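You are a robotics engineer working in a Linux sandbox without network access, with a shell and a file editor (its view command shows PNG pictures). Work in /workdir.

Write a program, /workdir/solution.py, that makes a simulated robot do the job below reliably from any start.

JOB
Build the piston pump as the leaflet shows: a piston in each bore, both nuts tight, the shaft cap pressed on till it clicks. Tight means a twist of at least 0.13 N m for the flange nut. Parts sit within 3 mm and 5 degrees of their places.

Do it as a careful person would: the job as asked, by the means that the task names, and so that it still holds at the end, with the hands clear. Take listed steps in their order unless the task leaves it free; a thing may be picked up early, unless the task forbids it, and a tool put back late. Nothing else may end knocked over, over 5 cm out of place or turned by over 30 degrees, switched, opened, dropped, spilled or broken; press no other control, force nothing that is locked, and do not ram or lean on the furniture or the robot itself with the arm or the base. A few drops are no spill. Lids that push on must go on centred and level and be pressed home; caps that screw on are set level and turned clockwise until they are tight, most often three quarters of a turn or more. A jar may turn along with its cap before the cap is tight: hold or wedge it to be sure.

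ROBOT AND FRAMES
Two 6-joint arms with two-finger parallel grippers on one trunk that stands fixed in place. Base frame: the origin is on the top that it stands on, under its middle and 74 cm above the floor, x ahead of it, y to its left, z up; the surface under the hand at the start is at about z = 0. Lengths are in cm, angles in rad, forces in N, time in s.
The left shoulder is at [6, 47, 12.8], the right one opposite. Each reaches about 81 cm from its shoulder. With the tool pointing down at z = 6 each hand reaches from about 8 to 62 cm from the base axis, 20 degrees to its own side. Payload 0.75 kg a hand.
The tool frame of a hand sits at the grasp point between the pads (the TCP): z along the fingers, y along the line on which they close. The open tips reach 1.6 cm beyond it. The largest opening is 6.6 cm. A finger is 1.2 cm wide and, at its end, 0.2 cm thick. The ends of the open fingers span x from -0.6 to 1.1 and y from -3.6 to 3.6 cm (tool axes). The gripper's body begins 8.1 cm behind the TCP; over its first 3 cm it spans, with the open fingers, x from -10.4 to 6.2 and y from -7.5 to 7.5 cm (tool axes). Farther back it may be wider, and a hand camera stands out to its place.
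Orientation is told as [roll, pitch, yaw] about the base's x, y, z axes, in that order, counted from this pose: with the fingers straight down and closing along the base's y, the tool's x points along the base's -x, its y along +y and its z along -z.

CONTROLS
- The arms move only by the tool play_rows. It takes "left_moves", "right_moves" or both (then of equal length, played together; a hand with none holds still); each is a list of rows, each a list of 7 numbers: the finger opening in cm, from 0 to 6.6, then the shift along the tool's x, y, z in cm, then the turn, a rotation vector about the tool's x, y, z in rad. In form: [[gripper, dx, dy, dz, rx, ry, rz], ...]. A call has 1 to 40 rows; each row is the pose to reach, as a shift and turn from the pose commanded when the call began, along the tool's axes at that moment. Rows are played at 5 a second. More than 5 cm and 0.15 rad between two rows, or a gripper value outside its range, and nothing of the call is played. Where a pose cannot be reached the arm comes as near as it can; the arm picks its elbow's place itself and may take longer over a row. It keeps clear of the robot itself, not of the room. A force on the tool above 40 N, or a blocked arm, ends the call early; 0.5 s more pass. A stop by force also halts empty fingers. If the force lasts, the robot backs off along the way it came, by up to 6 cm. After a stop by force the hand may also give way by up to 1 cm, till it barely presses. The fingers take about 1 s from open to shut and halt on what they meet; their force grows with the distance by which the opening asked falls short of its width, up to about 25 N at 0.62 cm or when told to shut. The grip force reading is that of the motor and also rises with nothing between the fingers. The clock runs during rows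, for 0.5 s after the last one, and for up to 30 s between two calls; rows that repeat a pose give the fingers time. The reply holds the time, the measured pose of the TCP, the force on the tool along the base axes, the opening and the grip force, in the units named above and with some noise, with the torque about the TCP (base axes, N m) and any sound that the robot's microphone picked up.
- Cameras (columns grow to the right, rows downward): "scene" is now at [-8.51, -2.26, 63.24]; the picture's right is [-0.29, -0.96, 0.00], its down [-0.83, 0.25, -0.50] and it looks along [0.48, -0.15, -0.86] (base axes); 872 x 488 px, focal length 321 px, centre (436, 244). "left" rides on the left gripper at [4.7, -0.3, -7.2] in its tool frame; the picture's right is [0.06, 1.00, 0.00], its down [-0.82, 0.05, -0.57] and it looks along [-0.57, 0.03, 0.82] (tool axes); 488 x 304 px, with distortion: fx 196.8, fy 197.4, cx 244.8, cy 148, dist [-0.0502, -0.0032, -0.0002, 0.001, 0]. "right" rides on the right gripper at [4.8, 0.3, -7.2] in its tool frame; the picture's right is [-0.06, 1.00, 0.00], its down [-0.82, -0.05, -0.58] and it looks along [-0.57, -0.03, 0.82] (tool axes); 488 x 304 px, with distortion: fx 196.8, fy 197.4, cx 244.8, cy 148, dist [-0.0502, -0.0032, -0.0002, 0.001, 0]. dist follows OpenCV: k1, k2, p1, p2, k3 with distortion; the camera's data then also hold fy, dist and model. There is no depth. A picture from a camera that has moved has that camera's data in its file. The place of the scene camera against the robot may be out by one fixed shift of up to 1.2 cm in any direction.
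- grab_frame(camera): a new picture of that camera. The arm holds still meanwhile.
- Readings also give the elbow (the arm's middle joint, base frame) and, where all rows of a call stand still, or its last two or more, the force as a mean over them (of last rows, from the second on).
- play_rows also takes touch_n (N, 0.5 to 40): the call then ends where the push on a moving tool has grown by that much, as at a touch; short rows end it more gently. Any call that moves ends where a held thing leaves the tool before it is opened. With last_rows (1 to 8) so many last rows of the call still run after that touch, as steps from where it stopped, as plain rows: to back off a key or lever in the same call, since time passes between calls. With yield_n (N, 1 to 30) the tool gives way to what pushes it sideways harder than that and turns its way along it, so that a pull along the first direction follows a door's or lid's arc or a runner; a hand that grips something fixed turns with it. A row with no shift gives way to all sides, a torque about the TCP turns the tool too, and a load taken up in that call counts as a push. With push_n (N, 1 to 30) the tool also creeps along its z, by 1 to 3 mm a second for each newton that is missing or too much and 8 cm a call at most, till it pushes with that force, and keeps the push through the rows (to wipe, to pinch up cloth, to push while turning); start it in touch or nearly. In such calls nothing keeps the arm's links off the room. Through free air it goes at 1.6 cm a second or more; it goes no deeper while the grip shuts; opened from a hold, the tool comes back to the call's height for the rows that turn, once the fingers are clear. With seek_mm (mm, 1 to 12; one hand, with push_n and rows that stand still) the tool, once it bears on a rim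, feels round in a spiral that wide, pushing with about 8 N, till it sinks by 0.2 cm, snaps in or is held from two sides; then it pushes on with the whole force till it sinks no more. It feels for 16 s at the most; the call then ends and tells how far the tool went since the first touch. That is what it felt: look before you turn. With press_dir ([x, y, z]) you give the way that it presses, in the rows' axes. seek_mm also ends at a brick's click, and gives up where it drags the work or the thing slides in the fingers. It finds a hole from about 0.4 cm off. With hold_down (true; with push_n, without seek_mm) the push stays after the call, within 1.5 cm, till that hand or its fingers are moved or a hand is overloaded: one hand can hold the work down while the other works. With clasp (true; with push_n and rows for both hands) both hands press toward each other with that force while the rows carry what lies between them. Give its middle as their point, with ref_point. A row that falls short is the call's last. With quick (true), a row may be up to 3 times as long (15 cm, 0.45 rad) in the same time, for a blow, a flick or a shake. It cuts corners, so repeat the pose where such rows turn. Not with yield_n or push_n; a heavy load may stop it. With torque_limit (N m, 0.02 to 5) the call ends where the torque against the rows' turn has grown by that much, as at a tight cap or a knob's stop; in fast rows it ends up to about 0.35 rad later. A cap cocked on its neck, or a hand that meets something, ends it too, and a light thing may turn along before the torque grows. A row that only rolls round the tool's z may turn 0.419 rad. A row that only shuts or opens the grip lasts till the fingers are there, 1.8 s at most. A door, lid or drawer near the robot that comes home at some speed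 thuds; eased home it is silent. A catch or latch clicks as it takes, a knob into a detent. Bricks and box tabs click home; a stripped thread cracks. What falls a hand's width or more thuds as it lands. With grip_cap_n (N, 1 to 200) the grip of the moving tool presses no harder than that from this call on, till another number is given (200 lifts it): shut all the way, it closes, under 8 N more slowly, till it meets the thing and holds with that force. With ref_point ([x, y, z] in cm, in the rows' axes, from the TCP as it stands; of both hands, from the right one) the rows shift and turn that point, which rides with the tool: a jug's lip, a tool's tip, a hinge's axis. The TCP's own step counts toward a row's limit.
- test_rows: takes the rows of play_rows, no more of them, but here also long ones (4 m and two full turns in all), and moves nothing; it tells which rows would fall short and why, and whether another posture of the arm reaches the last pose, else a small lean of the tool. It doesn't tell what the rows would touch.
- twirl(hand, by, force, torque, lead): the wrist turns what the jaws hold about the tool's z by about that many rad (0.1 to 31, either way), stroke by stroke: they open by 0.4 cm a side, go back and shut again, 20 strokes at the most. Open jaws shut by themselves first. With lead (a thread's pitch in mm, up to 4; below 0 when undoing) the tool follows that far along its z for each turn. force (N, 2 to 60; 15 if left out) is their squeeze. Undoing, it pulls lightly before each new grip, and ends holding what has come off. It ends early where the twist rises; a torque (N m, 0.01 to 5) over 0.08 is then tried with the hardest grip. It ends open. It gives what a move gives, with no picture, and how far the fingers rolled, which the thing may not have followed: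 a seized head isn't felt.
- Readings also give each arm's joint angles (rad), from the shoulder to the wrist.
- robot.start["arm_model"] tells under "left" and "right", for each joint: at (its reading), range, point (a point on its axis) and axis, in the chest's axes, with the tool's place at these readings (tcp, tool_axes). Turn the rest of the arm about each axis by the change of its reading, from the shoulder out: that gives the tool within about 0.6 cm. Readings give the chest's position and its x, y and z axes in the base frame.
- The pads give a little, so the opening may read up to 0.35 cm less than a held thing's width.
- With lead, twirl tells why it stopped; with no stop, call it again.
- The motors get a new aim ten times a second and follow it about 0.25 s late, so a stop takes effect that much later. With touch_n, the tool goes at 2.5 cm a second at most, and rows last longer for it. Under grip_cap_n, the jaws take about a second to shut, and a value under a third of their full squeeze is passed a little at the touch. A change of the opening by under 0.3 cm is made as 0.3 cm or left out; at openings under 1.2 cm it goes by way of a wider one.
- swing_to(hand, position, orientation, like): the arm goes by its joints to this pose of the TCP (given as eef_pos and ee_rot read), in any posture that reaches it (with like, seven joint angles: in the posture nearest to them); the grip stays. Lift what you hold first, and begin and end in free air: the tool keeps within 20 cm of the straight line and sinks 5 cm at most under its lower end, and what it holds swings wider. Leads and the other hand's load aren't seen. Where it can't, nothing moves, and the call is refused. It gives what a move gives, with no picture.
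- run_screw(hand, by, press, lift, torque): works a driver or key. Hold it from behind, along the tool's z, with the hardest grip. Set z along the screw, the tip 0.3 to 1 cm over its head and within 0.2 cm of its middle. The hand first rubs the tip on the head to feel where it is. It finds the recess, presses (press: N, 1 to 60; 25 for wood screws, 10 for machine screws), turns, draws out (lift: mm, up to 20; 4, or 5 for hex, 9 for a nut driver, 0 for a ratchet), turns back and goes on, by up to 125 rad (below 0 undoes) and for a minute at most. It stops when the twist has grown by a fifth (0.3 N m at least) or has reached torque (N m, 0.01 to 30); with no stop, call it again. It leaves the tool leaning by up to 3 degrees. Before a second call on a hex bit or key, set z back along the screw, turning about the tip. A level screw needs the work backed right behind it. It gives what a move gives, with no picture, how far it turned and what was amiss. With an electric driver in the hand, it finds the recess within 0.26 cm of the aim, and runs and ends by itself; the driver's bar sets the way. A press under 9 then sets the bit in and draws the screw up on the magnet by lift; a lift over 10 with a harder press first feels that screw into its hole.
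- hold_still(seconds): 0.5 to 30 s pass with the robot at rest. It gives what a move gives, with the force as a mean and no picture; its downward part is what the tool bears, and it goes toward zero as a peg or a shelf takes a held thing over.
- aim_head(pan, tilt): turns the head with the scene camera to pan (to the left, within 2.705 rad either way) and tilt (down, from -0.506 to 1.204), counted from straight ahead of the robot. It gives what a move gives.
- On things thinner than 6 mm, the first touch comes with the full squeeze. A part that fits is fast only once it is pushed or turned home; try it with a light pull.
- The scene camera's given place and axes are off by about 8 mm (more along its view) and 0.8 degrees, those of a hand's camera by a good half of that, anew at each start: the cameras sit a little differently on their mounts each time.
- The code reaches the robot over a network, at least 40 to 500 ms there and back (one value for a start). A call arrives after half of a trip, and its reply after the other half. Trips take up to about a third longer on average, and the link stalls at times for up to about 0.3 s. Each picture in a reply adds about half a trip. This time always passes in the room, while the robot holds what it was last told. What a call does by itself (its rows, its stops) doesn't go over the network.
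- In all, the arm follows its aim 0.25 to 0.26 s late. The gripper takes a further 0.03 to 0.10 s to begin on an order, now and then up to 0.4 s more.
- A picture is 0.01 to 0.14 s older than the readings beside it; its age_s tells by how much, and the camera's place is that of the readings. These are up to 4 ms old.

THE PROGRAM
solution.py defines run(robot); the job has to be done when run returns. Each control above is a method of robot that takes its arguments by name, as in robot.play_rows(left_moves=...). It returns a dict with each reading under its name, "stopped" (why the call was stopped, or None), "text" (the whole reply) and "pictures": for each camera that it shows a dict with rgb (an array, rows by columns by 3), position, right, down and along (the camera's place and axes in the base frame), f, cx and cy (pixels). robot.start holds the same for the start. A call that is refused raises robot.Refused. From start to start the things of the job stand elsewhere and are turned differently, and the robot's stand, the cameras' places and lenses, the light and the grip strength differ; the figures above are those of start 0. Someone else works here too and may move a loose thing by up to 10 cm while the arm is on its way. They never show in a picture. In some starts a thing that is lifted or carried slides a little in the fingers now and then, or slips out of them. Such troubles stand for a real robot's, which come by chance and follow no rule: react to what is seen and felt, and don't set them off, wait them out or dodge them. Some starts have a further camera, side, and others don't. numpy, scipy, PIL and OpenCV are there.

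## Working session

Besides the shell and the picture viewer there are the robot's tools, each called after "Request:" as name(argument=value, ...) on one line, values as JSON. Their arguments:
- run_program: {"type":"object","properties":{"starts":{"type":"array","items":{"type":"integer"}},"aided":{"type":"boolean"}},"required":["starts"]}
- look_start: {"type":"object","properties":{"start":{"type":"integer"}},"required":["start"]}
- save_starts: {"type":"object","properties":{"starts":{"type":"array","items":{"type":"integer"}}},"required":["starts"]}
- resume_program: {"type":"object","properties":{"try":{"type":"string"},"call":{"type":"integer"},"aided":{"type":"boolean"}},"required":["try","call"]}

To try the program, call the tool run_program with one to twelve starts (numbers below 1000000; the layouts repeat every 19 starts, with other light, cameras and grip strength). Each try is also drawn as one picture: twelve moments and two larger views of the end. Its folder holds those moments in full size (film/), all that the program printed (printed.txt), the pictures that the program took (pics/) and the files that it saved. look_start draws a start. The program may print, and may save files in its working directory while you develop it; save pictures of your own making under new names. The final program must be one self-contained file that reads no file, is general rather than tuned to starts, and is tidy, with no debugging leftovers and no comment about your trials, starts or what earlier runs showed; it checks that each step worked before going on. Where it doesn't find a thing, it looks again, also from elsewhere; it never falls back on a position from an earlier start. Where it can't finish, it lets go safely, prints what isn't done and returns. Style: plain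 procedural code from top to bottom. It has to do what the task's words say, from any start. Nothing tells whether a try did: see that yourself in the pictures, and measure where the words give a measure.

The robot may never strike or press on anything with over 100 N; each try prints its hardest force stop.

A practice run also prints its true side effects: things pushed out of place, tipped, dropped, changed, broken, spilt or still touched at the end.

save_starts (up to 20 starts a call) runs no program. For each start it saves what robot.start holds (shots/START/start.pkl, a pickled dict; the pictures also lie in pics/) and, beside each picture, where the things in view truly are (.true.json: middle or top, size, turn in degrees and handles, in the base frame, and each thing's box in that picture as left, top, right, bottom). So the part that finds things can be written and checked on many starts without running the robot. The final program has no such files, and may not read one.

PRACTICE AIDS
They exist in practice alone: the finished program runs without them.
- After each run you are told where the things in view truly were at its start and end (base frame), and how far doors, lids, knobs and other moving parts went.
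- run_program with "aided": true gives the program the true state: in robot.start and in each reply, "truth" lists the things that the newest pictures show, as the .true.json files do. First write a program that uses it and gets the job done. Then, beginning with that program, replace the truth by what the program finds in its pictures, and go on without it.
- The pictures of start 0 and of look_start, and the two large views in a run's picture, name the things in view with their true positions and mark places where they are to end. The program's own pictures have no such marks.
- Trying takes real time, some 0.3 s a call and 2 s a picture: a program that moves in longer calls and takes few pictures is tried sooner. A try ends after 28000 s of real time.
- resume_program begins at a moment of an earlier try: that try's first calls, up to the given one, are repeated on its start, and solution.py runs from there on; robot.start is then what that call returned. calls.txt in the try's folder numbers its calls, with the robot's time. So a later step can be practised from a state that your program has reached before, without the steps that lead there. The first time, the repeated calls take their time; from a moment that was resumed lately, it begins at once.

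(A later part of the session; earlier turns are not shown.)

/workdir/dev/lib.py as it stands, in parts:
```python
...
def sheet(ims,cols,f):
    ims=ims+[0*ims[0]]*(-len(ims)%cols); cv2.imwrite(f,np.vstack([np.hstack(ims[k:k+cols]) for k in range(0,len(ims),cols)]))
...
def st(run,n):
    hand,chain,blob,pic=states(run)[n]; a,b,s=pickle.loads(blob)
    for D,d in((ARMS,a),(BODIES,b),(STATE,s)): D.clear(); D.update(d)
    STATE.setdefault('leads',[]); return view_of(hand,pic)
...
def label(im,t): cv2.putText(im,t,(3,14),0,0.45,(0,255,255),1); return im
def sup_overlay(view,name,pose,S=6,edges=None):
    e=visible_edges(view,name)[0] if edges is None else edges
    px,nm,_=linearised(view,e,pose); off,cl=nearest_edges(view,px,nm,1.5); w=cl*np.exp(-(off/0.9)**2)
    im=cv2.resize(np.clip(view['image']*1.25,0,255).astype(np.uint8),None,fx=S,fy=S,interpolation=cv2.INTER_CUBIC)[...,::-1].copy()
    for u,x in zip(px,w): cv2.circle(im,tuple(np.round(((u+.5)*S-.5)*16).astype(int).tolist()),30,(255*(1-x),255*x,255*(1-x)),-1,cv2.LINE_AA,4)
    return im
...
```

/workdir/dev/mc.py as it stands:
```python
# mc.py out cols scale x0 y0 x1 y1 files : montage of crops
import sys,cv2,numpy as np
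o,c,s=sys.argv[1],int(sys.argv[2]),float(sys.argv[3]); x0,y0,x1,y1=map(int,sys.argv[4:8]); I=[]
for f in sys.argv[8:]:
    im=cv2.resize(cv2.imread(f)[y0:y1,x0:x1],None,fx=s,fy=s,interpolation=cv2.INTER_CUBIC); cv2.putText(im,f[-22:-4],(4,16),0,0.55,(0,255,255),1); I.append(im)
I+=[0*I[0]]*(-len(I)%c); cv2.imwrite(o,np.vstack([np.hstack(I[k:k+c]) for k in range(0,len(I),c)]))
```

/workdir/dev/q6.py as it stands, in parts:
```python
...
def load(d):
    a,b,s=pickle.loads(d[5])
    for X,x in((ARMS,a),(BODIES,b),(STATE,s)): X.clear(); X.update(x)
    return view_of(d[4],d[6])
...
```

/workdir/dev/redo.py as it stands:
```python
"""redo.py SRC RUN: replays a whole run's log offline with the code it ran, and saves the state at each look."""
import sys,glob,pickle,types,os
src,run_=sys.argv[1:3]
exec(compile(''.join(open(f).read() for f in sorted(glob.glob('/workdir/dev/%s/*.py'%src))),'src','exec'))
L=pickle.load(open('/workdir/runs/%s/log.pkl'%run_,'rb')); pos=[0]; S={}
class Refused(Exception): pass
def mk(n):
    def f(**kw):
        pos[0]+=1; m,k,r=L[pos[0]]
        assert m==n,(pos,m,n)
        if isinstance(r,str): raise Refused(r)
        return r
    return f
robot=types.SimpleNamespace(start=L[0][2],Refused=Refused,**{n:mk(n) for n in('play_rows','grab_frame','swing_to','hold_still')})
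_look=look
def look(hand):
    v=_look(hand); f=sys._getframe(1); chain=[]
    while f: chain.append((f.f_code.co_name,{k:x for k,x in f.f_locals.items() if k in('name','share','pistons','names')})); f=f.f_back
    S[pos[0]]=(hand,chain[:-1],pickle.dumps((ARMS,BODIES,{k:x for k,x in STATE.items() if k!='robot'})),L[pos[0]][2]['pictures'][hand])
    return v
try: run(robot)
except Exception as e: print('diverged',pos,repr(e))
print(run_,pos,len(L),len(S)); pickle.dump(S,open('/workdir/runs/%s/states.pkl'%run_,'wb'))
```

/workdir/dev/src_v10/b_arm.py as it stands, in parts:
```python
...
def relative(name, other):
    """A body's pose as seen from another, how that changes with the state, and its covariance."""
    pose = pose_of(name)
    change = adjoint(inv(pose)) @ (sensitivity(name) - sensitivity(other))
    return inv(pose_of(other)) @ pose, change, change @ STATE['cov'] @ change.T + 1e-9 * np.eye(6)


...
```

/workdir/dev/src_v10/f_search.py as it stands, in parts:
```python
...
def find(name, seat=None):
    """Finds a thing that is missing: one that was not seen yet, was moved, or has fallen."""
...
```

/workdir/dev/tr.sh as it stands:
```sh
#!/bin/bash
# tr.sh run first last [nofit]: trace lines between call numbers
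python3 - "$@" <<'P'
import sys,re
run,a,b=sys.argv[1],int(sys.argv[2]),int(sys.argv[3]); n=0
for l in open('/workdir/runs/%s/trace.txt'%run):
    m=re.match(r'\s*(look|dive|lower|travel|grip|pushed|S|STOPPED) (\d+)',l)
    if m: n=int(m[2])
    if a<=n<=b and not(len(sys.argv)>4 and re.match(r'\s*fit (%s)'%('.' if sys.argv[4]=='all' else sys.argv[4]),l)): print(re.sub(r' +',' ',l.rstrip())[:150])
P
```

View /tmp/a.jpg

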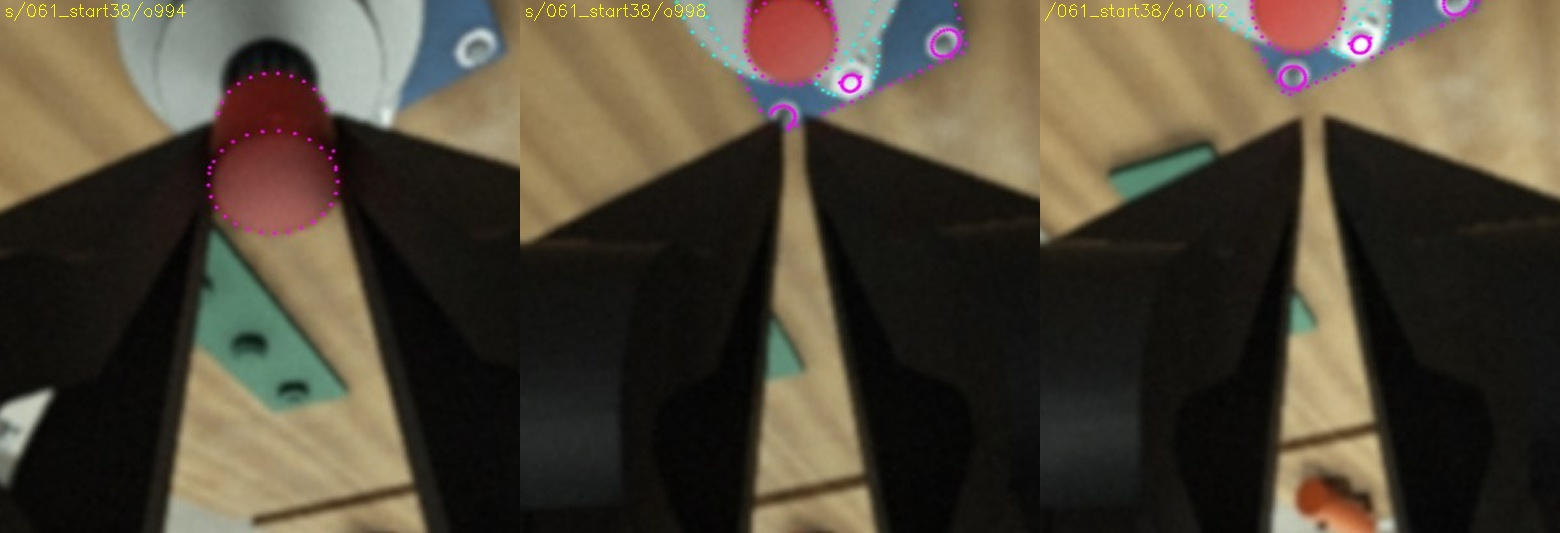

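```bash
cd /workdir/dev; sed -n 1200,1620p ../runs/061_start38/trace.txt | grep -v "^ *S \|fit \|dive\|checkpoint\|slide" | sed 's/  */ /g' | cut -c1-120; (cd /workdir/dev; for r in 38 49 52 44 40 51 50 47 42 41; do echo 061_start$r; done | xargs -P2 -n1 python3 redo.py src_v10 > /tmp/redo.log 2>&1 &) 
```

```text
 hold False [-1.43 0.01 -7.83 -0.19 0.08 -2.39]
 lower 419 [23.04 0.32 16.84] lag [0. 0. 1.] [1.9, 3.8, 8.6]
 lower 420 [23.16 0.47 16.83] lag [ 2.3 -0.5 8.5] [1.3, 2.7, 11.3]
 lower 421 [23.16 0.46 16.82] lag [ 2.4 -0.6 11.9] [1.5, 4.9, 17.3]
 pushed 421 left 3.14 [ 4.2 -0.6 31.4]
 look 422 right
 hold False [-1.43 0.01 -7.83 -0.19 0.08 -2.39]
 look 424 right
 hold False [-1.43 0.01 -7.83 -0.19 0.08 -2.39]
!! MISHAP shaft ['carry', 'put', 'insert'] [23.12 0.44 11.55]
!! STOPPED 425 stopped in row 7 (right hand): the held thing left the tool; the commanded pose is now the
!! TEXT heard: thud
 grip 426 1.2 -> width 1.2 force 0.1
 LOOK AT [32.09 0.01 0. ] 24 0
 travel 429 right [27.72 -7.86 24. ] miss [ 0.07 -0.08 -0.02] t 752.0
 look 430 right
 LOOK AT [35.9 1.19 2.15] 8 0
 travel 431 right [34.32 -1.36 10.15] miss [-0.04 0.02 -0.35] t 759.6
 look 432 right
 LOOK AT [35.9 1.19 2.15] 8 0.9
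 travel 433 right [36.92 -1.63 10.15] miss [-0.08 0.08 -0.17] t 765.9
 look 434 right
!! FOUND shaft None [31.13 0.75 0.78 -0.11 1.55 0.11]
TAKE shaft left tilt 1.60 [31.13 0.75 0.78]
 travel 435 right [ 32. -47. 36.] miss [ 0.05 0.18 -0.18] t 772.0
 travel 436 left [38.76 1.82 14.15] miss [-0.09 0.35 0.21] t 777.1
 look 437 left
 look 439 left
 grip 441 0 -> width 1.51 force 27.8
 look 443 left
 hold True [-7.83 -0.04 -1.19 -0. 1.59 0.01]
!! MISHAP shaft [] [31.23 0.4 4.23]
 travel 444 left [47. -9. 11.41] miss [-0.53 -0.07 0.47] t 793.6
 lower 445 [47.24 -9.16 10.46] lag [2.7 0.9 2.1] [5.6, -7.0, -0.5]
 lower 446 [47.03 -9.13 9.93] lag [ 2.8 -0.1 1.8] [5.6, -7.2, -1.2]
 lower 447 [46.99 -9.04 9.48] lag [ 2.6 -0.3 2.5] [5.2, -6.4, -0.1]
 lower 448 [46.99 -8.97 9.16] lag [ 2.1 -0.1 3.8] [4.3, -6.1, -1.1]
 lower 449 [46.92 -8.93 7.99] lag [ 1.1 -0.4 -4.7] [1.4, -1.9, 1.5]
 lower 450 [47.08 -9.11 7.41] lag [ 2.9 -0.4 1.2] [1.4, -2.2, 3.6]
 pushed 450 left 0.00 [ 1.4 -0.1 0. ]
 grip 451 2.71 -> width 2.73 force 0.0
 LOOK AT [44.73 -5.97 0. ] 24 0
 travel 453 left [32. 47. 36.] miss [-0.28 0.04 0.27] t 811.4
 travel 454 right [ 38.55 -12.51 24. ] miss [-0.01 0.06 -0.26] t 815.2
 look 455 right
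 LOOK AT [ 36.33 -15.61 0.74] 8 0
 travel 456 right [ 34.25 -17.77 8.74] miss [-0.29 0.03 -0.15] t 822.2
 look 457 right
 LOOK AT [ 36.33 -15.61 0.74] 8 0.9
 travel 458 right [ 36.73 -18.59 8.74] miss [-0.02 0.01 -0.11] t 828.8
 look 459 right
!! FOUND shaft None [ 33.59 -11.07 1.09 0.86 1.45 -0.82]
TAKE shaft right tilt 0.85 [ 33.59 -11.07 1.09]
 travel 460 right [ 41.1 -24.84 13.93] miss [-0.11 0.14 -0.06] t 832.9
 look 461 right
 travel 462 right [ 37.43 -18.07 6.39] miss [ 0.12 -0.03 0.03] t 835.4
 look 464 right
!! MISHAP shaft ['carry', 'take', 'check_place'] [ 33.61 -11.06 1.09]
 grip 465 3.9699999999999998 -> width 3.99 force 0.1
 LOOK AT [ 33.61 -11.06 0. ] 24 0
 travel 467 right [ 28.13 -18.2 24. ] miss [-0.15 0.09 -0.01] t 845.3
 look 468 right
 LOOK AT [ 36.4 -15.8 0.74] 8 0
 travel 469 right [ 34.3 -17.95 8.74] miss [-0.1 -0.05 -0.31] t 852.4
 look 470 right
 LOOK AT [ 36.4 -15.8 0.74] 8 0.9
 travel 471 right [ 36.78 -18.77 8.74] miss [ 0.04 -0.1 -0. ] t 859.1
 look 472 right
!! FOUND shaft None [ 33.54 -11.11 1.08 0.86 1.45 -0.82]
TAKE shaft right tilt 0.85 [ 33.54 -11.11 1.08]
 travel 473 right [ 41.03 -24.85 13.93] miss [-0.06 0.05 -0.15] t 863.3
 look 474 right
 travel 475 right [ 37.3 -18.11 6.43] miss [ 0.24 -0.19 -0.09] t 865.8
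 look 477 right
!! MISHAP shaft ['carry', 'take', 'check_place'] [ 33.53 -11.09 1.04]
 grip 478 3.9699999999999998 -> width 3.99 force 0.0
 LOOK AT [ 33.53 -11.09 0. ] 24 0
 travel 480 right [ 28.05 -18.23 24. ] miss [ 0.09 -0.01 0.01] t 875.7
 look 481 right
 LOOK AT [ 36.4 -15.93 0.74] 8 0
 travel 482 right [ 34.31 -18.07 8.74] miss [-0.16 -0. 0.02] t 882.8
 look 483 right
 LOOK AT [ 36.4 -15.93 0.74] 8 0.9
 travel 484 right [ 36.78 -18.91 8.74] miss [ 0.05 -0.02 -0.09] t 889.2
 look 485 right
!! FOUND shaft None [ 33.51 -11.15 1.05 0.86 1.44 -0.82]
TAKE shaft right tilt 0.85 [ 33.51 -11.15 1.05]
 travel 486 right [ 40.95 -24.85 13.93] miss [-0.24 0.09 -0.01] t 893.4
 look 487 right
 travel 488 right [ 37.33 -18.15 6.37] miss [-0.14 0.09 -0.04] t 895.8
 look 490 right
!! MISHAP shaft ['carry', 'take', 'check_place'] [ 33.53 -11.13 1.05]
 grip 491 3.9699999999999998 -> width 3.99 force 0.0
 LOOK AT [ 33.53 -11.13 0. ] 24 0
 travel 493 right [ 28.05 -18.27 24. ] miss [-0.01 0.19 -0.01] t 905.9
 look 494 right
 LOOK AT [ 36.26 -15.9 0.74] 8 0
 travel 495 right [ 34.17 -18.05 8.74] miss [-0.06 -0.1 -0.16] t 913.0
 look 496 right
 LOOK AT [ 36.26 -15.9 0.74] 8 0.9
 travel 497 right [ 36.65 -18.87 8.74] miss [-0.07 -0.02 -0.04] t 919.8
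 look 498 right
!! FOUND shaft None [ 33.49 -11.1 0.96 0.8 1.48 -0.89]
TAKE shaft right tilt 1.00 [ 33.49 -11.1 0.96]
 travel 500 right [ 37.54 -18.46 13.62] miss [-0.09 0.12 0.02] t 928.3
 look 501 right
 look 503 right
 grip 505 0 -> width 1.51 force 28.2
 look 507 right
 hold True [-6.59 -0.03 -5.42 -0.01 1. 0. ]
PUT shaft shaft rack [5.5 2.2 1.2 0. 0. 1.35]
 travel 509 right [ 17.83 -31.8 15.47] miss [ 0.39 -0.04 -0.06] t 945.3
 look 510 right
 hold True [-6.64 0.01 -5.42 -0. 1. -0. ]
 look 512 right
 hold True [-6.67 0.01 -5.39 -0. 1.01 0. ]
 lower 516 [ 18.13 -31.81 12.4 ] lag [ 2.3 -2.1 7.6] [-1.6, -4.4, 24.5]
 lower 517 [ 18.2 -31.86 11.89] lag [ 2.2 -3.2 7. ] [-2.9, -5.1, 25.7]
 lower 518 [ 17.88 -31.8 11.44] lag [ 2.6 -2.8 7.6] [-1.9, -3.7, 28.2]
 lower 519 [ 17.95 -31.8 11.06] lag [ 3.2 -3. 8.1] [-5.5, -2.3, 27.4]
 lower 520 [ 17.92 -31.72 10.86] lag [ 4.3 -2. 10.2] [-2.9, -5.3, 32.0]
 lower 521 [ 17.96 -31.72 10.82] lag [ 5.5 -1.5 11.6] [-3.5, -4.5, 32.3]
 pushed 521 left 1.04 [ 4.4 -2. 10.4]
 look 522 right
 hold True [-5.33 0.01 -4.58 0. 0.98 -0. ]
 look 524 right
 hold True [-5.32 0.04 -4.65 0. 0.96 -0. ]
 lower 528 [ 17.96 -31.87 9.67] lag [ 0.8 0.6 -0.1] [-0.1, 0.8, 1.3]
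 lower 529 [ 18. -31.84 8.77] lag [ 1.8 1. -1. ] [-1.2, 1.4, 1.5]
 lower 530 [ 17.98 -31.88 8.34] lag [2.1 1.4 0.1] [-0.7, 1.5, 2.8]
 pushed 530 left 0.02 [1.1 0.9 0.2]
 look 531 right
 hold True [-5.26 0.03 -4.78 0. 0.94 -0. ]
 grip 532 2.8 -> width 2.81 force 0.1
 look 534 right
 rests shaft [ 0. 0.01 -0.03 0. 0.01 0. ]
TAKE shaft right tilt 0.15 [ 18.84 -32.02 1.17]
 travel 535 right [ 19.03 -31.81 16.85] miss [-0.16 -0.05 0.08] t 989.2
 look 536 right
```

```bash
cd /workdir/dev; a=$(grep -m1 -n "STEP.*shaft" ../runs/061_start38/trace.txt | cut -d: -f1); sed -n $a,1203p ../runs/061_start38/trace.txt | grep -v "^ *S \|fit [^s]\|fit shaft rack\|checkpoint\|slide" | sed 's/  */ /g' | cut -c1-100; ls ../runs/061_start38/o{39,40,41,42}*.jpg | xargs -n1 basename | tr '\n' ' '
```

```text
STEP 10 shaft
TAKE shaft right tilt 0.15 [ 18.98 -31.68 1.21]
 travel 401 left [32. 47. 36.] miss [-0.33 0.06 0.11] t 702.8
 travel 402 right [ 19.18 -31.47 16.89] miss [-0.32 0.08 -0.12] t 705.9
 look 403 right
 fit shaft 0.50/0.85 [-0.08 0.04 -0.08 -0.01 -0. 0.01]
 fit shaft 0.52/0.85 [-0.14 0.08 -0.08 -0. 0. 0.01]
 dive 404 [ 1.9 -1.1 0.9] rot [2. 0. 2.] n 3 trim [ 3. -1. 5. -0. -3. 3.]
 look 405 right
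 fit shaft 0.50/0.85 [-0.03 0. -0.1 -0. -0. 0. ]
 fit shaft 0.51/0.85 [-0.04 0.02 -0.11 -0. 0. 0.01]
 dive 406 [-1. -0.2 -1.7] rot [-1. -1. -5.] n 4 trim [ 3. -0. 2. -1. -2. 5.]
 dive 407 [ 0. 0.7 -0.3] rot [-1. 0. -0.] n 5 trim [ 2. -0. 2. -1. -1. 4.]
 grip 408 0 -> width 1.51 force 28.1
 look 410 right
 fit shaft 0.35/0.93 [ 0.05 0.1 -0.04 0.02 -0. 0. ]
 fit shaft 0.37/0.93 [ 0.01 0.13 -0.52 0.01 -0. 0. ]
 fit shaft 0.37/0.93 [-0.02 0.17 -0.43 0.02 0.01 0. ]
 hold False [-1.43 0.01 -7.83 -0.19 0.08 -2.39]
PUT shaft barrel [ 0. 0. 1. 0. 0. -1.5]
 travel 411 right [23.05 0.35 20.97] miss [0.09 0.11 0.05] t 723.0
 look 412 right
 fit shaft 0.35/0.93 [0.03 0.11 0.2 0.02 0.01 0. ]
 fit shaft 0.38/0.93 [0.04 0.09 0.27 0.03 0.01 0. ]
 fit shaft 0.35/0.93 [ 0.15 -0.03 0.03 0. -0.01 0. ]
 hold False [-1.43 0.01 -7.83 -0.19 0.08 -2.39]
 dive 413 [-0.1 0.6 -1.3] rot [ 1. -4. 1.] n 1 trim [ 1. -1. -2. -4. 2. 1.]
 look 414 right
 fit shaft 0.33/0.93 [ 0.11 0.07 0.1 0.01 -0.02 0. ]
 fit shaft 0.36/0.93 [-0.12 0.36 -1.38 0.06 0.03 0. ]
 fit shaft 0.35/0.93 [-0.16 0.36 -1.21 0.07 0.05 0.03]
 hold False [-1.43 0.01 -7.83 -0.19 0.08 -2.39]
 dive 415 [ 1.3 0.1 -0.9] rot [ 6. 1. -1.] n 2 trim [ 0. -6. 5. -3. -3. 0.]
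o400.jpg o403.jpg o405.jpg o410.jpg o412.jpg o414.jpg o422.jpg o424.jpg ls: cannot access '../runs/061_start38/o39*.jpg': No such file or directory
```

```bash
cd /workdir/dev; sleep 100; cat /tmp/redo.log | cut -c1-100; cat > g6.py <<'P'
from lib import *
ims=[]
for n in (405,410,414,422):
    v=st('061_start38',n)
    ims.append(label(sup_overlay(v,'shaft',relative('shaft',v['camera'])[0],4)[250:1050,850:1330].copy(),str(n)))
sheet(ims,4,'/tmp/a.jpg')
P
python3 g6.py
```

```text
Traceback (most recent call last):
  File "/workdir/dev/g6.py", line 4, in <module>
    v=st('061_start38',n)
  File "/workdir/dev/lib.py", line 19, in st
    hand,chain,blob,pic=states(run)[n]; a,b,s=pickle.loads(blob)
                        ~~~~~~^^^^^
  File "/workdir/dev/lib.py", line 16, in states
    if run not in _S: _S.clear(); _S[run]=pickle.load(open('/workdir/runs/%s/states.pkl'%run,'rb'))
                                                      ~~~~^^^^^^^^^^^^^^^^^^^^^^^^^^^^^^^^^^^^^^^^
FileNotFoundError: [Errno 2] No such file or directory: '/workdir/runs/061_start38/states.pkl'
```

View /tmp/a.jpg

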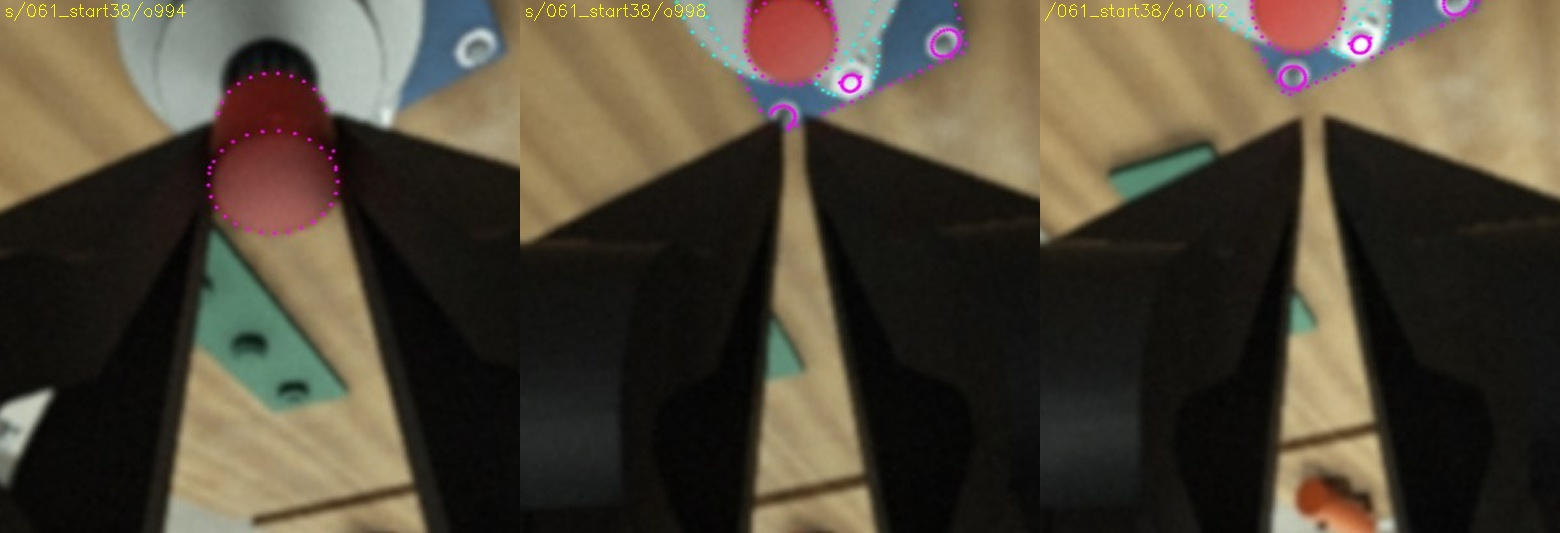

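```bash
cd /workdir/dev; a=$(grep -m1 -n "STEP.*nuts" ../runs/061_start52/trace.txt | cut -d: -f1); tail -n +$a ../runs/061_start52/trace.txt | grep -v "^ *S \|fit \|checkpoint" | sed 's/  */ /g' | cut -c1-200 | head -24; python3 - <<'P'
import pickle,re
L=pickle.load(open('/workdir/runs/061_start52/log.pkl','rb'))
k=0
for i,(m,kw,r) in enumerate(L):
    if isinstance(r,dict) and 'meet the robot' in r.get('text',''):
        t=r['text']; j=t.find('out of reach'); print(i,t[j:j+330].split('\n')[0], r['right_joint angles'], r['right_eef_pos'], r['right_elbow']); k+=1
        if k>3: break
L=pickle.load(open('/workdir/runs/061_start51/log.pkl','rb'))
for i,(m,kw,r) in enumerate(L):
    if isinstance(r,dict) and 'meet the robot' in r.get('text',''):
        t=r['text']; j=t.find('out of reach'); print(i,t[j:j+130].split('\n')[0], r['right_joint angles'], r['right_eef_pos'])
P
```

```text
STEP 14 nuts
TAKE nut 1 right tilt 0.45 [ 17.31 -37.56 1.21]
 travel 524 right [ 18.52 -38.14 14.13] miss [-0.14 -0.01 -0.19] t 885.1
 look 525 right
!! TEXT right hand out of reach, approached as far as the arm can: row 4 (row 4: the arm would meet the robo
 travel 526 right [ 17.44 -37.6 7.63] miss [-0.43 -0.04 -1.03] t 886.9
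!! TEXT right hand out of reach, approached as far as the arm can: row 5 (row 5: the arm would meet the robo
 dive 527 [ 2.3 -3.8 31.8] rot [-13. -23. -2.] n 3 trim [ 8. 25. 28. 6. -30. -7.]
 look 528 right
!! TEXT right hand out of reach, approached as far as the arm can: row 6 (row 6: the arm would meet the robo
 dive 529 [ 1.7 -3.2 52.4] rot [-32. -61. -6.] n 4 trim [ 26. 30. 30. 8. -30. -11.]
!! TEXT right hand out of reach, approached as far as the arm can: row 10 (row 10: the arm would meet the ro
 dive 530 [ 1.2 1. 56.7] rot [-41. -87. -25.] n 5 trim [ 30. 30. 30. 7. -30. -12.]
 dive 531 [ 0.4 0.8 58.1] rot [-42. -90. -30.] n 6 trim [ 30. 30. 30. 6. -30. -12.]
 dive 532 [ 0.2 1.1 59. ] rot [-42. -92. -33.] n 7 trim [ 30. 30. 30. 5. -30. -12.]
 dive 533 [ 1.4 0.3 58.5] rot [-44. -89. -35.] n 8 trim [ 30. 30. 30. 5. -30. -10.]
 dive 534 [ 0.7 0.4 59. ] rot [-42. -91. -32.] n 9 trim [ 30. 30. 30. 4. -30. -9.]
 dive 535 [-0.1 0.3 59.4] rot [-40. -97. -35.] n 10 trim [ 30. 30. 30. 5. -30. -9.]
 grip 536 0 -> width 0.0 force 25.6
!! MISHAP nut 1 ['install', 'carry', 'take'] [ 17.31 -37.53 1.25]
 grip 537 1.2 -> width 1.2 force 0.1
 slide 538 [ 19.69 -38.34 19.97]
 LOOK AT [ 17.31 -37.53 0. ] 24 0
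!! TEXT right hand out of reach, approached as far as the arm can: row 1 (row 1: joint 5 at its end (1 is at
526 out of reach, approached as far as the arm can: row 4 (row 4: the arm would meet the robot's body; short by 0.9 cm and 0.0 rad) [0.297, -0.374, 0.0, 2.519, 0.286, 1.386, -2.475] [16.48, -38.01, 8.84] [0.8, -48.59, 42.92]
527 out of reach, approached as far as the arm can: row 5 (row 5: the arm would meet the robot's body; short by 0.9 cm and 0.0 rad) [0.267, -0.34, 0.0, 2.508, 0.297, 1.408, -2.512] [16.53, -38.19, 8.83] [1.8, -48.19, 43.11]
529 out of reach, approached as far as the arm can: row 6 (row 6: the arm would meet the robot's body; short by 0.8 cm and 0.035 rad) [0.248, -0.318, 0.0, 2.496, 0.307, 1.436, -2.534] [16.51, -38.15, 9.04] [2.4, -47.9, 43.2]
530 out of reach, approached as far as the arm can: row 10 (row 10: the arm would meet the robot's body; short by 0.5 cm and 0.017 rad) [0.255, -0.309, 0.0, 2.482, 0.318, 1.468, -2.543] [16.27, -37.89, 9.47] [2.68, -47.91, 43.21]
769 out of reach, approached as far as the arm can: row 6 (row 6: the arm would meet the robot's body; short by 0.6 cm and 0.017 rad) [1.162, -0.468, 0.0, 2.693, 0.072, 0.927, 0.632] [11.08, -32.4, 4.05]
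771 out of reach, approached as far as the arm can: row 8 (row 8: the arm would meet the robot's body; short by 0.5 cm and 0.0 rad) [1.162, -0.463, 0.0, 2.684, 0.065, 0.942, 0.628] [11.15, -32.46, 4.19]
772 out of reach, approached as far as the arm can: row 8 (row 8: the arm would meet the robot's body; short by 0.4 cm and 0.0 rad) [1.162, -0.469, 0.0, 2.677, 0.065, 0.976, 0.634] [11.0, -32.76, 4.47]
```

```bash
cd /workdir/dev; a=$(grep -m1 -n "TAKE nut 2" ../runs/061_start49/trace.txt | cut -d: -f1); tail -n +$a ../runs/061_start49/trace.txt | grep -v "fit \|checkpoint\|dive\|slide\|look\|travel" | sed 's/  */ /g' | cut -c1-120 | awk '/^ S/{k++; if(k%6&&k>2) {last=$0; next}} !/^ S/{ if(last) print last; last=""; k=0} {print}' | head -90
```

```text
TAKE nut 2 right tilt 0.00 [ 21.97 -30.85 1.19]
 grip 700 0 -> width 1.6 force 33.2
 hold True [-0.32 -0.02 -1.93 0.06 -0.03 -2.62]
PUT nut 2 base [-6.8 0. 5.2 0. 0. 0. ]
 hold True [-0.35 -0.03 -1.91 0.05 -0.03 -2.62]
 hold True [-0.35 -0.02 -1.9 0.04 -0.03 -2.62]
 lower 710 [28.39 1.33 8.53] lag [-0.6 0.2 5.4] [-3.4, -10.5, 6.0]
 lower 711 [28.4 1.34 8.53] lag [-0.4 0.2 8. ] [-2.7, -5.5, 14.7]
 pushed 711 left 0.53 [-0.4 0.2 5.3]
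 hold True [-0.42 -0.01 -2.04 0.05 -0.03 -2.62]
 hold True [-0.36 -0. -2.24 0.06 -0.03 -2.62]
 lower 718 [28.36 1.32 8.77] lag [-0.2 0.6 4.4] [-0.1, 2.7, 14.9]
 lower 719 [28.35 1.3 8.76] lag [-0.2 0.7 8.6] [2.5, 2.9, 17.4]
 pushed 719 left 0.43 [-0.2 0.7 4.3]
 hold True [-0.35 -0. -2.26 0.05 -0.02 -2.62]
 hold True [-0.29 0. -2.4 0.03 -0.02 -2.62]
 lower 727 [28.58 1.49 9.68] lag [ 1.5 -0.7 7.7] [2.9, 4.1, 13.3]
 lower 728 [28.62 1.55 9.61] lag [ 2.3 -0.8 8.6] [-3.0, -7.9, 9.5]
 lower 729 [28.45 1.42 9.05] lag [0.3 0.1 3.8] [-2.6, -6.4, 6.8]
 lower 730 [28.44 1.41 9.02] lag [0.4 0.3 8.9] [-5.3, -9.6, 10.1]
 pushed 730 left 0.51 [0.3 0.3 5.1]
 hold True [-0.37 0.01 -2.65 -0.29 0.09 -2.61]
 hold True [-0.35 0.01 -2.65 -0.26 0.09 -2.61]
 lower 739 [27.97 1.17 9.83] lag [2.6 1.2 7.6] [1.8, 9.8, 11.1]
 lower 740 [28.01 1.22 9.78] lag [3.3 1.1 9.4] [2.2, 9.7, 12.9]
 pushed 740 left 1.02 [ 3.5 1.1 10.2]
 hold True [-0.34 0.01 -2.65 -0.26 0.09 -2.61]
 hold True [-0.33 0.01 -2.66 -0.25 0.08 -2.62]
 lower 749 [28.26 1.07 9.8 ] lag [2.9 0.3 7.6] [1.2, 4.9, 10.8]
 lower 750 [28.3 1.14 9.69] lag [3.8 0.2 9.5] [1.8, 6.2, 16.0]
 lower 751 [28.29 1.16 9.69] lag [ 6.5 0.4 10.5] [5.2, 9.9, 17.6]
 pushed 751 left 0.92 [4.4 0.3 9.2]
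 hold True [-0.34 0.01 -2.64 -0.26 0.08 -2.62]
 hold True [-0.34 0.01 -2.65 -0.26 0.08 -2.62]
 lower 763 [28.14 1.02 9.91] lag [4.1 0.1 6.7] [3.6, 11.3, 12.1]
 lower 764 [28.18 1.16 9.79] lag [8.4 0.3 9.9] [6.7, 20.6, 18.9]
 lower 765 [28.14 1.15 9.78] lag [ 9.3 -0.5 11. ] [9.4, 22.8, 17.7]
 pushed 765 left 1.01 [ 5.9 0.4 10.1]
 hold True [-0.36 0.02 -2.62 -0.27 0.09 -2.62]
 hold True [-0.37 0.02 -2.62 -0.26 0.09 -2.62]
 lower 773 [28.17 1.08 9.04] lag [0.2 0.1 2.9] [2.0, 5.3, 13.1]
 lower 774 [28.17 1.09 9. ] lag [0.4 0.2 6.3] [-0.4, 1.9, 20.6]
 lower 775 [28.16 1.09 9. ] lag [0.4 0.3 9.8] [-0.9, 3.1, 23.1]
 lower 776 [28.15 1.12 8.98] lag [ 0.8 0.4 11.6] [-2.2, -0.7, 20.4]
 pushed 776 left 0.24 [0.9 0.3 2.4]
 hold True [-0.57 -0. -2.6 -0.52 0.15 -2.56]
 hold True [-0.58 0. -2.58 -0.52 0.15 -2.55]
!! MISHAP nut 2 ['carry', 'put', 'insert'] [28.18 0.99 8.17]
 lower 781 [20.1 8.92 5.91] lag [-0.6 -1.3 -0.4] [0.4, 1.5, 2.1]
 lower 782 [19.77 9.06 5.24] lag [-0.3 1.6 0.3] [0.3, 1.6, 1.6]
 lower 783 [20.14 8.96 4.65] lag [-0.4 -0.7 1.1] [0.3, 2.1, 2.2]
 lower 784 [19.88 9.04 4.01] lag [-0.4 1. 0.6] [-0.3, 1.3, 2.7]
 lower 785 [20.07 8.97 3.22] lag [-0.6 -0.2 -0.9] [0.3, 2.1, 1.2]
 lower 786 [20.07 9.07 2.67] lag [ 0.4 -0.4 1.5] [0.4, 1.9, 3.6]
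 lower 787 [20.08 9.17 2.68] lag [ 2. -0.6 7.1] [-0.3, -0.6, 9.5]
 pushed 787 left 0.16 [ 2. -0.3 1.6]
 grip 788 2.8 -> width 2.81 force 0.1
 LOOK AT [20.22 9.77 0. ] 24 0
 LOOK AT [20.34 9.83 0.88] 8 0
 LOOK AT [20.34 9.83 0.88] 8 0.9
!! FOUND nut 2 None [20.22 9.71 -0.06 0.01 -0. 0.79]
TAKE nut 2 left tilt 0.15 [20.22 9.71 -0.06]
 grip 802 0 -> width 1.6 force 32.9
 hold True [-0.54 -0.01 -2.11 0.07 0.08 1.58]
PUT nut 2 base [-6.8 0. 5.2 0. 0. 1.65]
 hold True [-0.54 -0. -2.12 0.08 0.08 1.58]
 hold True [-0.54 -0. -2.12 0.08 0.07 1.58]
 lower 812 [28.15 0.83 8.34] lag [-0.7 -0.2 0.7] [-0.4, 2.4, 10.6]
 lower 813 [28.15 0.83 8.35] lag [-1.1 -0.4 3.2] [-4.8, 12.0, 6.3]
 lower 814 [28.14 0.83 8.34] lag [-1. -0.4 5.5] [-0.3, 0.1, 16.9]
 lower 815 [28.14 0.83 8.34] lag [-1. -0.4 7.9] [-3.8, 4.6, 15.3]
 pushed 815 left 0.06 [-0.6 -0.3 0.6]
 hold True [-0.5 0.01 -2.14 0.04 0.03 1.58]
 grip 817 2.8 -> width 2.81 force 0.0
 rests nut 2 [ 0. 0. 0.9 0. -0. 0. ]
 nut [-6.73 -0.03 6.2 -0.05 -0.04 1.67]
 grip 824 0 -> width 1.6 force 33.0
 S 825 [28.17 1.16 8.24] q6 0.400 [ 2 -11 -18 2 8 0] 0.02 [-0.5, 2.4, -4.1] 1.6 1826.1
 S 826 [28.07 1.21 8.22] q6 1.011 [ 3 -11 -16 2 2 11] 0.04 [-1.5, 3.9, -1.3] 1.64 1827.8
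 S 834 [28.02 1.13 8.24] q6 1.010 [ 7 -5 -18 6 1 16] 0.02 [-4.0, 4.2, 4.8] 1.64 1846.8
 S 846 [28.01 1.11 8.05] q6 1.025 [ 15 -3 -12 15 -3 13] 0.02 [-7.9, 3.0, -0.3] 1.64 1875.0
 S 858 [28.09 1.28 8.05] q6 1.026 [ 15 1 -13 14 -4 15] 0.01 [-5.9, 2.9, 1.2] 1.64 1902.7
 S 870 [28.1 1.26 8.04] q6 1.029 [ 15 3 -12 14 -5 12] 0.04 [-5.4, 1.1, 4.6] 1.64 1931.3
 S 882 [28.04 1.22 8.03] q6 1.024 [ 16 4 -10 16 -6 17] 0.02 [-8.0, 1.7, 9.8] 1.64 1959.5
 S 894 [28.04 1.2 8.04] q6 1.029 [ 17 8 -11 14 -5 12] 0.02 [-6.3, 3.7, 10.5] 1.64 1991.7
 S 902 [28.05 1.23 8.05] q6 1.029 [ 15 11 -12 18 -5 12] 0.08 [-4.2, -1.4, 14.2] 1.64 2015.7
!! STOPPED 904 stopped in row 5 (left hand): the force on the tool passed its limit at 40 N (the readings
 S 904 [28.12 1.29 8.05] q6 0.229 [0 0 0 0 0 0] 0.01 [2.0, -3.5, 4.6] 1.64 2020.4
 S 905 [28.11 1.28 8.05] q6 0.246 [ 1 1 -2 -3 2 13] 0.02 [1.3, -3.7, 2.3] 1.6 2021.8
 S 909 [28.11 1.28 8.05] q6 0.371 [ 1 0 0 -2 0 8] -0.02 [0.6, -1.0, 1.1] 1.6 2027.5
```

```bash
cd /workdir/dev; ./tr.sh 061_start49 909 1172 'base|barrel|housing|ev|left|right|LOSE|shaft|retainer' | grep -v "checkpoint\|dive\|slide\|look\|travel" | cut -c1-110 | awk '/^ S/{k++; if(k%8&&k>2) {last=$0; next}} !/^ S/{ if(last) print last; last=""; k=0} {print}' | head -70; cat /tmp/redo.log | cut -c1-60; python3 mc.py /tmp/a.jpg 4 1.5 400 100 660 400 $(for n in 698 702 704 706 712 721 732 804 808 816 820; do ls ../runs/061_start49/o$n.jpg 2>/dev/null; done) ../runs/061_start49/o91[1-3].jpg
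```

```text
 S 909 [28.11 1.28 8.05] q6 0.371 [ 1 0 0 -2 0 8] -0.02 [0.6, -1.0, 1.1] 1.6 2027.5
 grip 910 2.8 -> width 2.81 force 0.1
 fit nut 2 0.32/0.74 [-0.18 0.13 0.31 0.01 0.02 0.01]
 fit nut 2 0.60/0.74 [-0.05 0.1 0.76 0.06 0.07 -0.01]
 nut [-6.7 -0.04 5.99 0.11 -0.05 -2.48]
 TIGHT False
 fit nut 2 0.68/1.00 [-0.03 0. 0.09 0. 0.01 0.03]
 fit nut 2 0.69/1.00 [-0.01 -0.01 0.16 0. 0.02 0.03]
 nut [-6.68 -0.03 6.08 0.11 -0.05 -2.45]
 grip 918 0 -> width 1.6 force 32.1
 S 919 [28.14 1.15 8.1 ] q6 0.332 [ 2 -17 -9 1 0 3] -0.05 [-2.2, 1.7, 0.1] 1.6 2044.2
 S 920 [28.05 1.2 8.04] q6 1.013 [ 2 -17 -9 4 -1 11] 0.02 [-2.5, 2.6, -0.3] 1.64 2046.3
 S 928 [27.99 1.09 8.13] q6 1.019 [ 7 -11 -8 12 -4 10] 0.02 [-4.6, 2.6, 6.9] 1.83 2065.0
 grip 929 2.8 -> width 2.85 force 0.2
 fit nut 2 0.54/1.00 [-0.04 0.02 -0.02 0.01 0.01 0.5 ]
 fit nut 2 0.56/1.00 [-0.12 0.07 -0.08 0.04 0.04 0.49]
 nut [-6.76 -0.02 5.96 0.01 -0.01 -2.64]
 TIGHT False
 fit nut 2 0.61/1.00 [-0.01 -0. 0.04 0.01 0.02 -0.03]
 fit nut 2 0.67/1.00 [-0.03 0. 0.11 0.02 0.07 -0.03]
 nut [-6.75 -0.01 5.99 0.05 -0.01 -2.67]
 grip 936 0 -> width 1.6 force 33.3
 S 937 [28.11 1.15 7.99] q6 0.546 [ 2 -21 -3 1 -3 4] -0.04 [-3.3, 4.8, -3.5] 1.6 2080.8
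 S 938 [28.06 1.2 7.95] q6 1.009 [ 2 -21 -2 2 -6 14] 0.05 [-0.9, 1.2, 2.4] 1.64 2082.4
 S 948 [28. 1.08 8.04] q6 1.014 [ 7 -16 -2 10 -9 14] 0.05 [-4.4, 3.1, 1.7] 1.83 2105.7
 grip 949 2.8 -> width 2.85 force 0.0
 fit nut 2 0.56/1.00 [-0.07 0.03 -0.05 -0. 0. -0.51]
 fit nut 2 0.51/1.00 [-0.13 0.05 -0.18 -0.02 -0.02 -0.35]
 nut [-6.73 -0.02 5.82 -0.01 -0. 2.64]
 TIGHT False
 fit nut 2 0.59/1.00 [-0. -0.02 0.03 -0.01 0.01 -0. ]
 fit nut 2 0.66/1.00 [-0.01 -0.02 0.16 -0.04 0.07 -0.02]
 nut [-6.72 -0.01 5.97 -0.11 -0.03 2.62]
 grip 956 0 -> width 1.6 force 32.8
 S 957 [28.13 1.18 7.96] q6 0.501 [ 0 -20 -5 2 0 -2] -0.01 [-1.6, 0.7, -1.7] 1.6 2121.3
 S 958 [28.08 1.24 7.92] q6 1.010 [ 0 -20 -5 2 -1 13] 0.03 [-0.1, -3.1, 0.6] 1.64 2123.0
 S 970 [28.03 1.15 7.87] q6 1.022 [ 8 -12 -6 10 -4 10] -0.01 [-3.5, 1.4, 4.6] 1.6 2151.0
 S 986 [28.08 1.24 7.7 ] q6 1.026 [ 13 -11 -4 13 -6 15] 0.06 [-4.0, -2.4, 6.4] 1.64 2188.3
 S 1002 [28.09 1.23 7.66] q6 1.027 [14 -7 -3 14 -3 16] 0.03 [-4.7, 0.8, 6.4] 1.64 2225.8
 S 1018 [28.1 1.25 7.66] q6 1.031 [14 -4 -2 13 -7 12] 0.06 [-4.6, 3.5, 6.2] 1.64 2274.5
 S 1034 [28.08 1.26 7.67] q6 1.032 [13 -3 -2 15 -9 11] 0.06 [-5.8, -1.9, 11.1] 1.64 2322.8
 S 1038 [28.07 1.21 7.68] q6 1.031 [14 -3 0 14 -9 12] 0.02 [-6.5, 2.7, 8.3] 1.64 2334.6
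!! STOPPED 1040 stopped in row 5 (left hand): the force on the tool passed its limit at 40 N (the readings
 S 1040 [28.15 1.22 7.69] q6 0.258 [0 0 0 0 0 0] -0.04 [-0.3, 0.0, 2.4] 1.64 2339.2
 S 1041 [28.14 1.2 7.7 ] q6 0.276 [ 2 0 0 -4 0 12] 0.04 [-0.4, 1.7, -2.0] 1.6 2340.7
 S 1045 [28.12 1.2 7.7 ] q6 0.394 [ 3 -1 2 -6 -2 14] 0.07 [-1.5, 3.4, 0.0] 1.6 2346.5
 grip 1046 2.8 -> width 2.81 force 0.1
 fit nut 2 0.62/0.74 [-0.07 0.07 0.2 0.01 0.02 0. ]
 fit nut 2 0.72/0.74 [-0.03 0.05 0.43 0.04 0.05 0.01]
 nut [-6.74 -0.02 5.64 0.08 -0.03 -2.49]
 TIGHT False
 fit nut 2 0.68/1.00 [-0.02 0.02 0.12 0.01 0.01 0. ]
 fit nut 2 0.72/1.00 [ 0.01 -0. 0.29 0.02 0.02 0. ]
 nut [-6.72 -0.02 5.77 0.09 -0.04 -2.49]
 grip 1054 0 -> width 1.6 force 33.0
 S 1055 [28.14 1.17 7.76] q6 0.370 [ 2 -21 -3 -1 -1 0] -0.04 [-0.5, 3.0, 0.5] 1.6 2363.3
 S 1056 [28.04 1.18 7.73] q6 1.009 [ 2 -22 -2 2 -3 15] 0.0 [1.1, -4.5, 4.8] 1.64 2365.0
 S 1068 [28.01 1.11 7.74] q6 1.021 [ 6 -15 -5 10 -5 8] 0.0 [-3.9, 1.2, 5.1] 1.83 2392.8
 S 1066 [28.02 1.12 7.83] q6 1.017 [ 5 -15 -4 8 -6 11] 0.03 [-3.4, 2.5, 5.2] 1.64 2388.2
 grip 1069 2.8 -> width 2.85 force 0.1
 fit nut 2 0.39/1.00 [-0.02 0.05 -0.01 -0. 0. 0.34]
 fit nut 2 0.39/1.00 [-0.06 0.06 -0.12 -0.03 -0.01 0.33]
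!! MISHAP nut 2 ['fit_nut', 'tighten', 'check_nut'] [28.16 1.1 5.61]
 grip 1072 4.05 -> width 4.02 force 0.1
 LOOK AT [28.17 1.09 6.61] 5.8 0
 fit nut 2 0.53/0.71 [ 0.11 0.01 0.05 0. -0.02 0.35]
 fit nut 2 0.60/1.00 [-0.12 -0.1 -0.02 0. -0.01 0.37]
 fit nut 2 0.58/1.00 [-0.08 -0.03 -0.55 0.07 -0.1 0.4 ]
 onseat nut 2 True [-0.12 -0.1 0.73 0. -0.01 0.37]
!! FOUND nut 2 base [28.06 1.22 5.93 -0.01 -0.01 -1.23]
```

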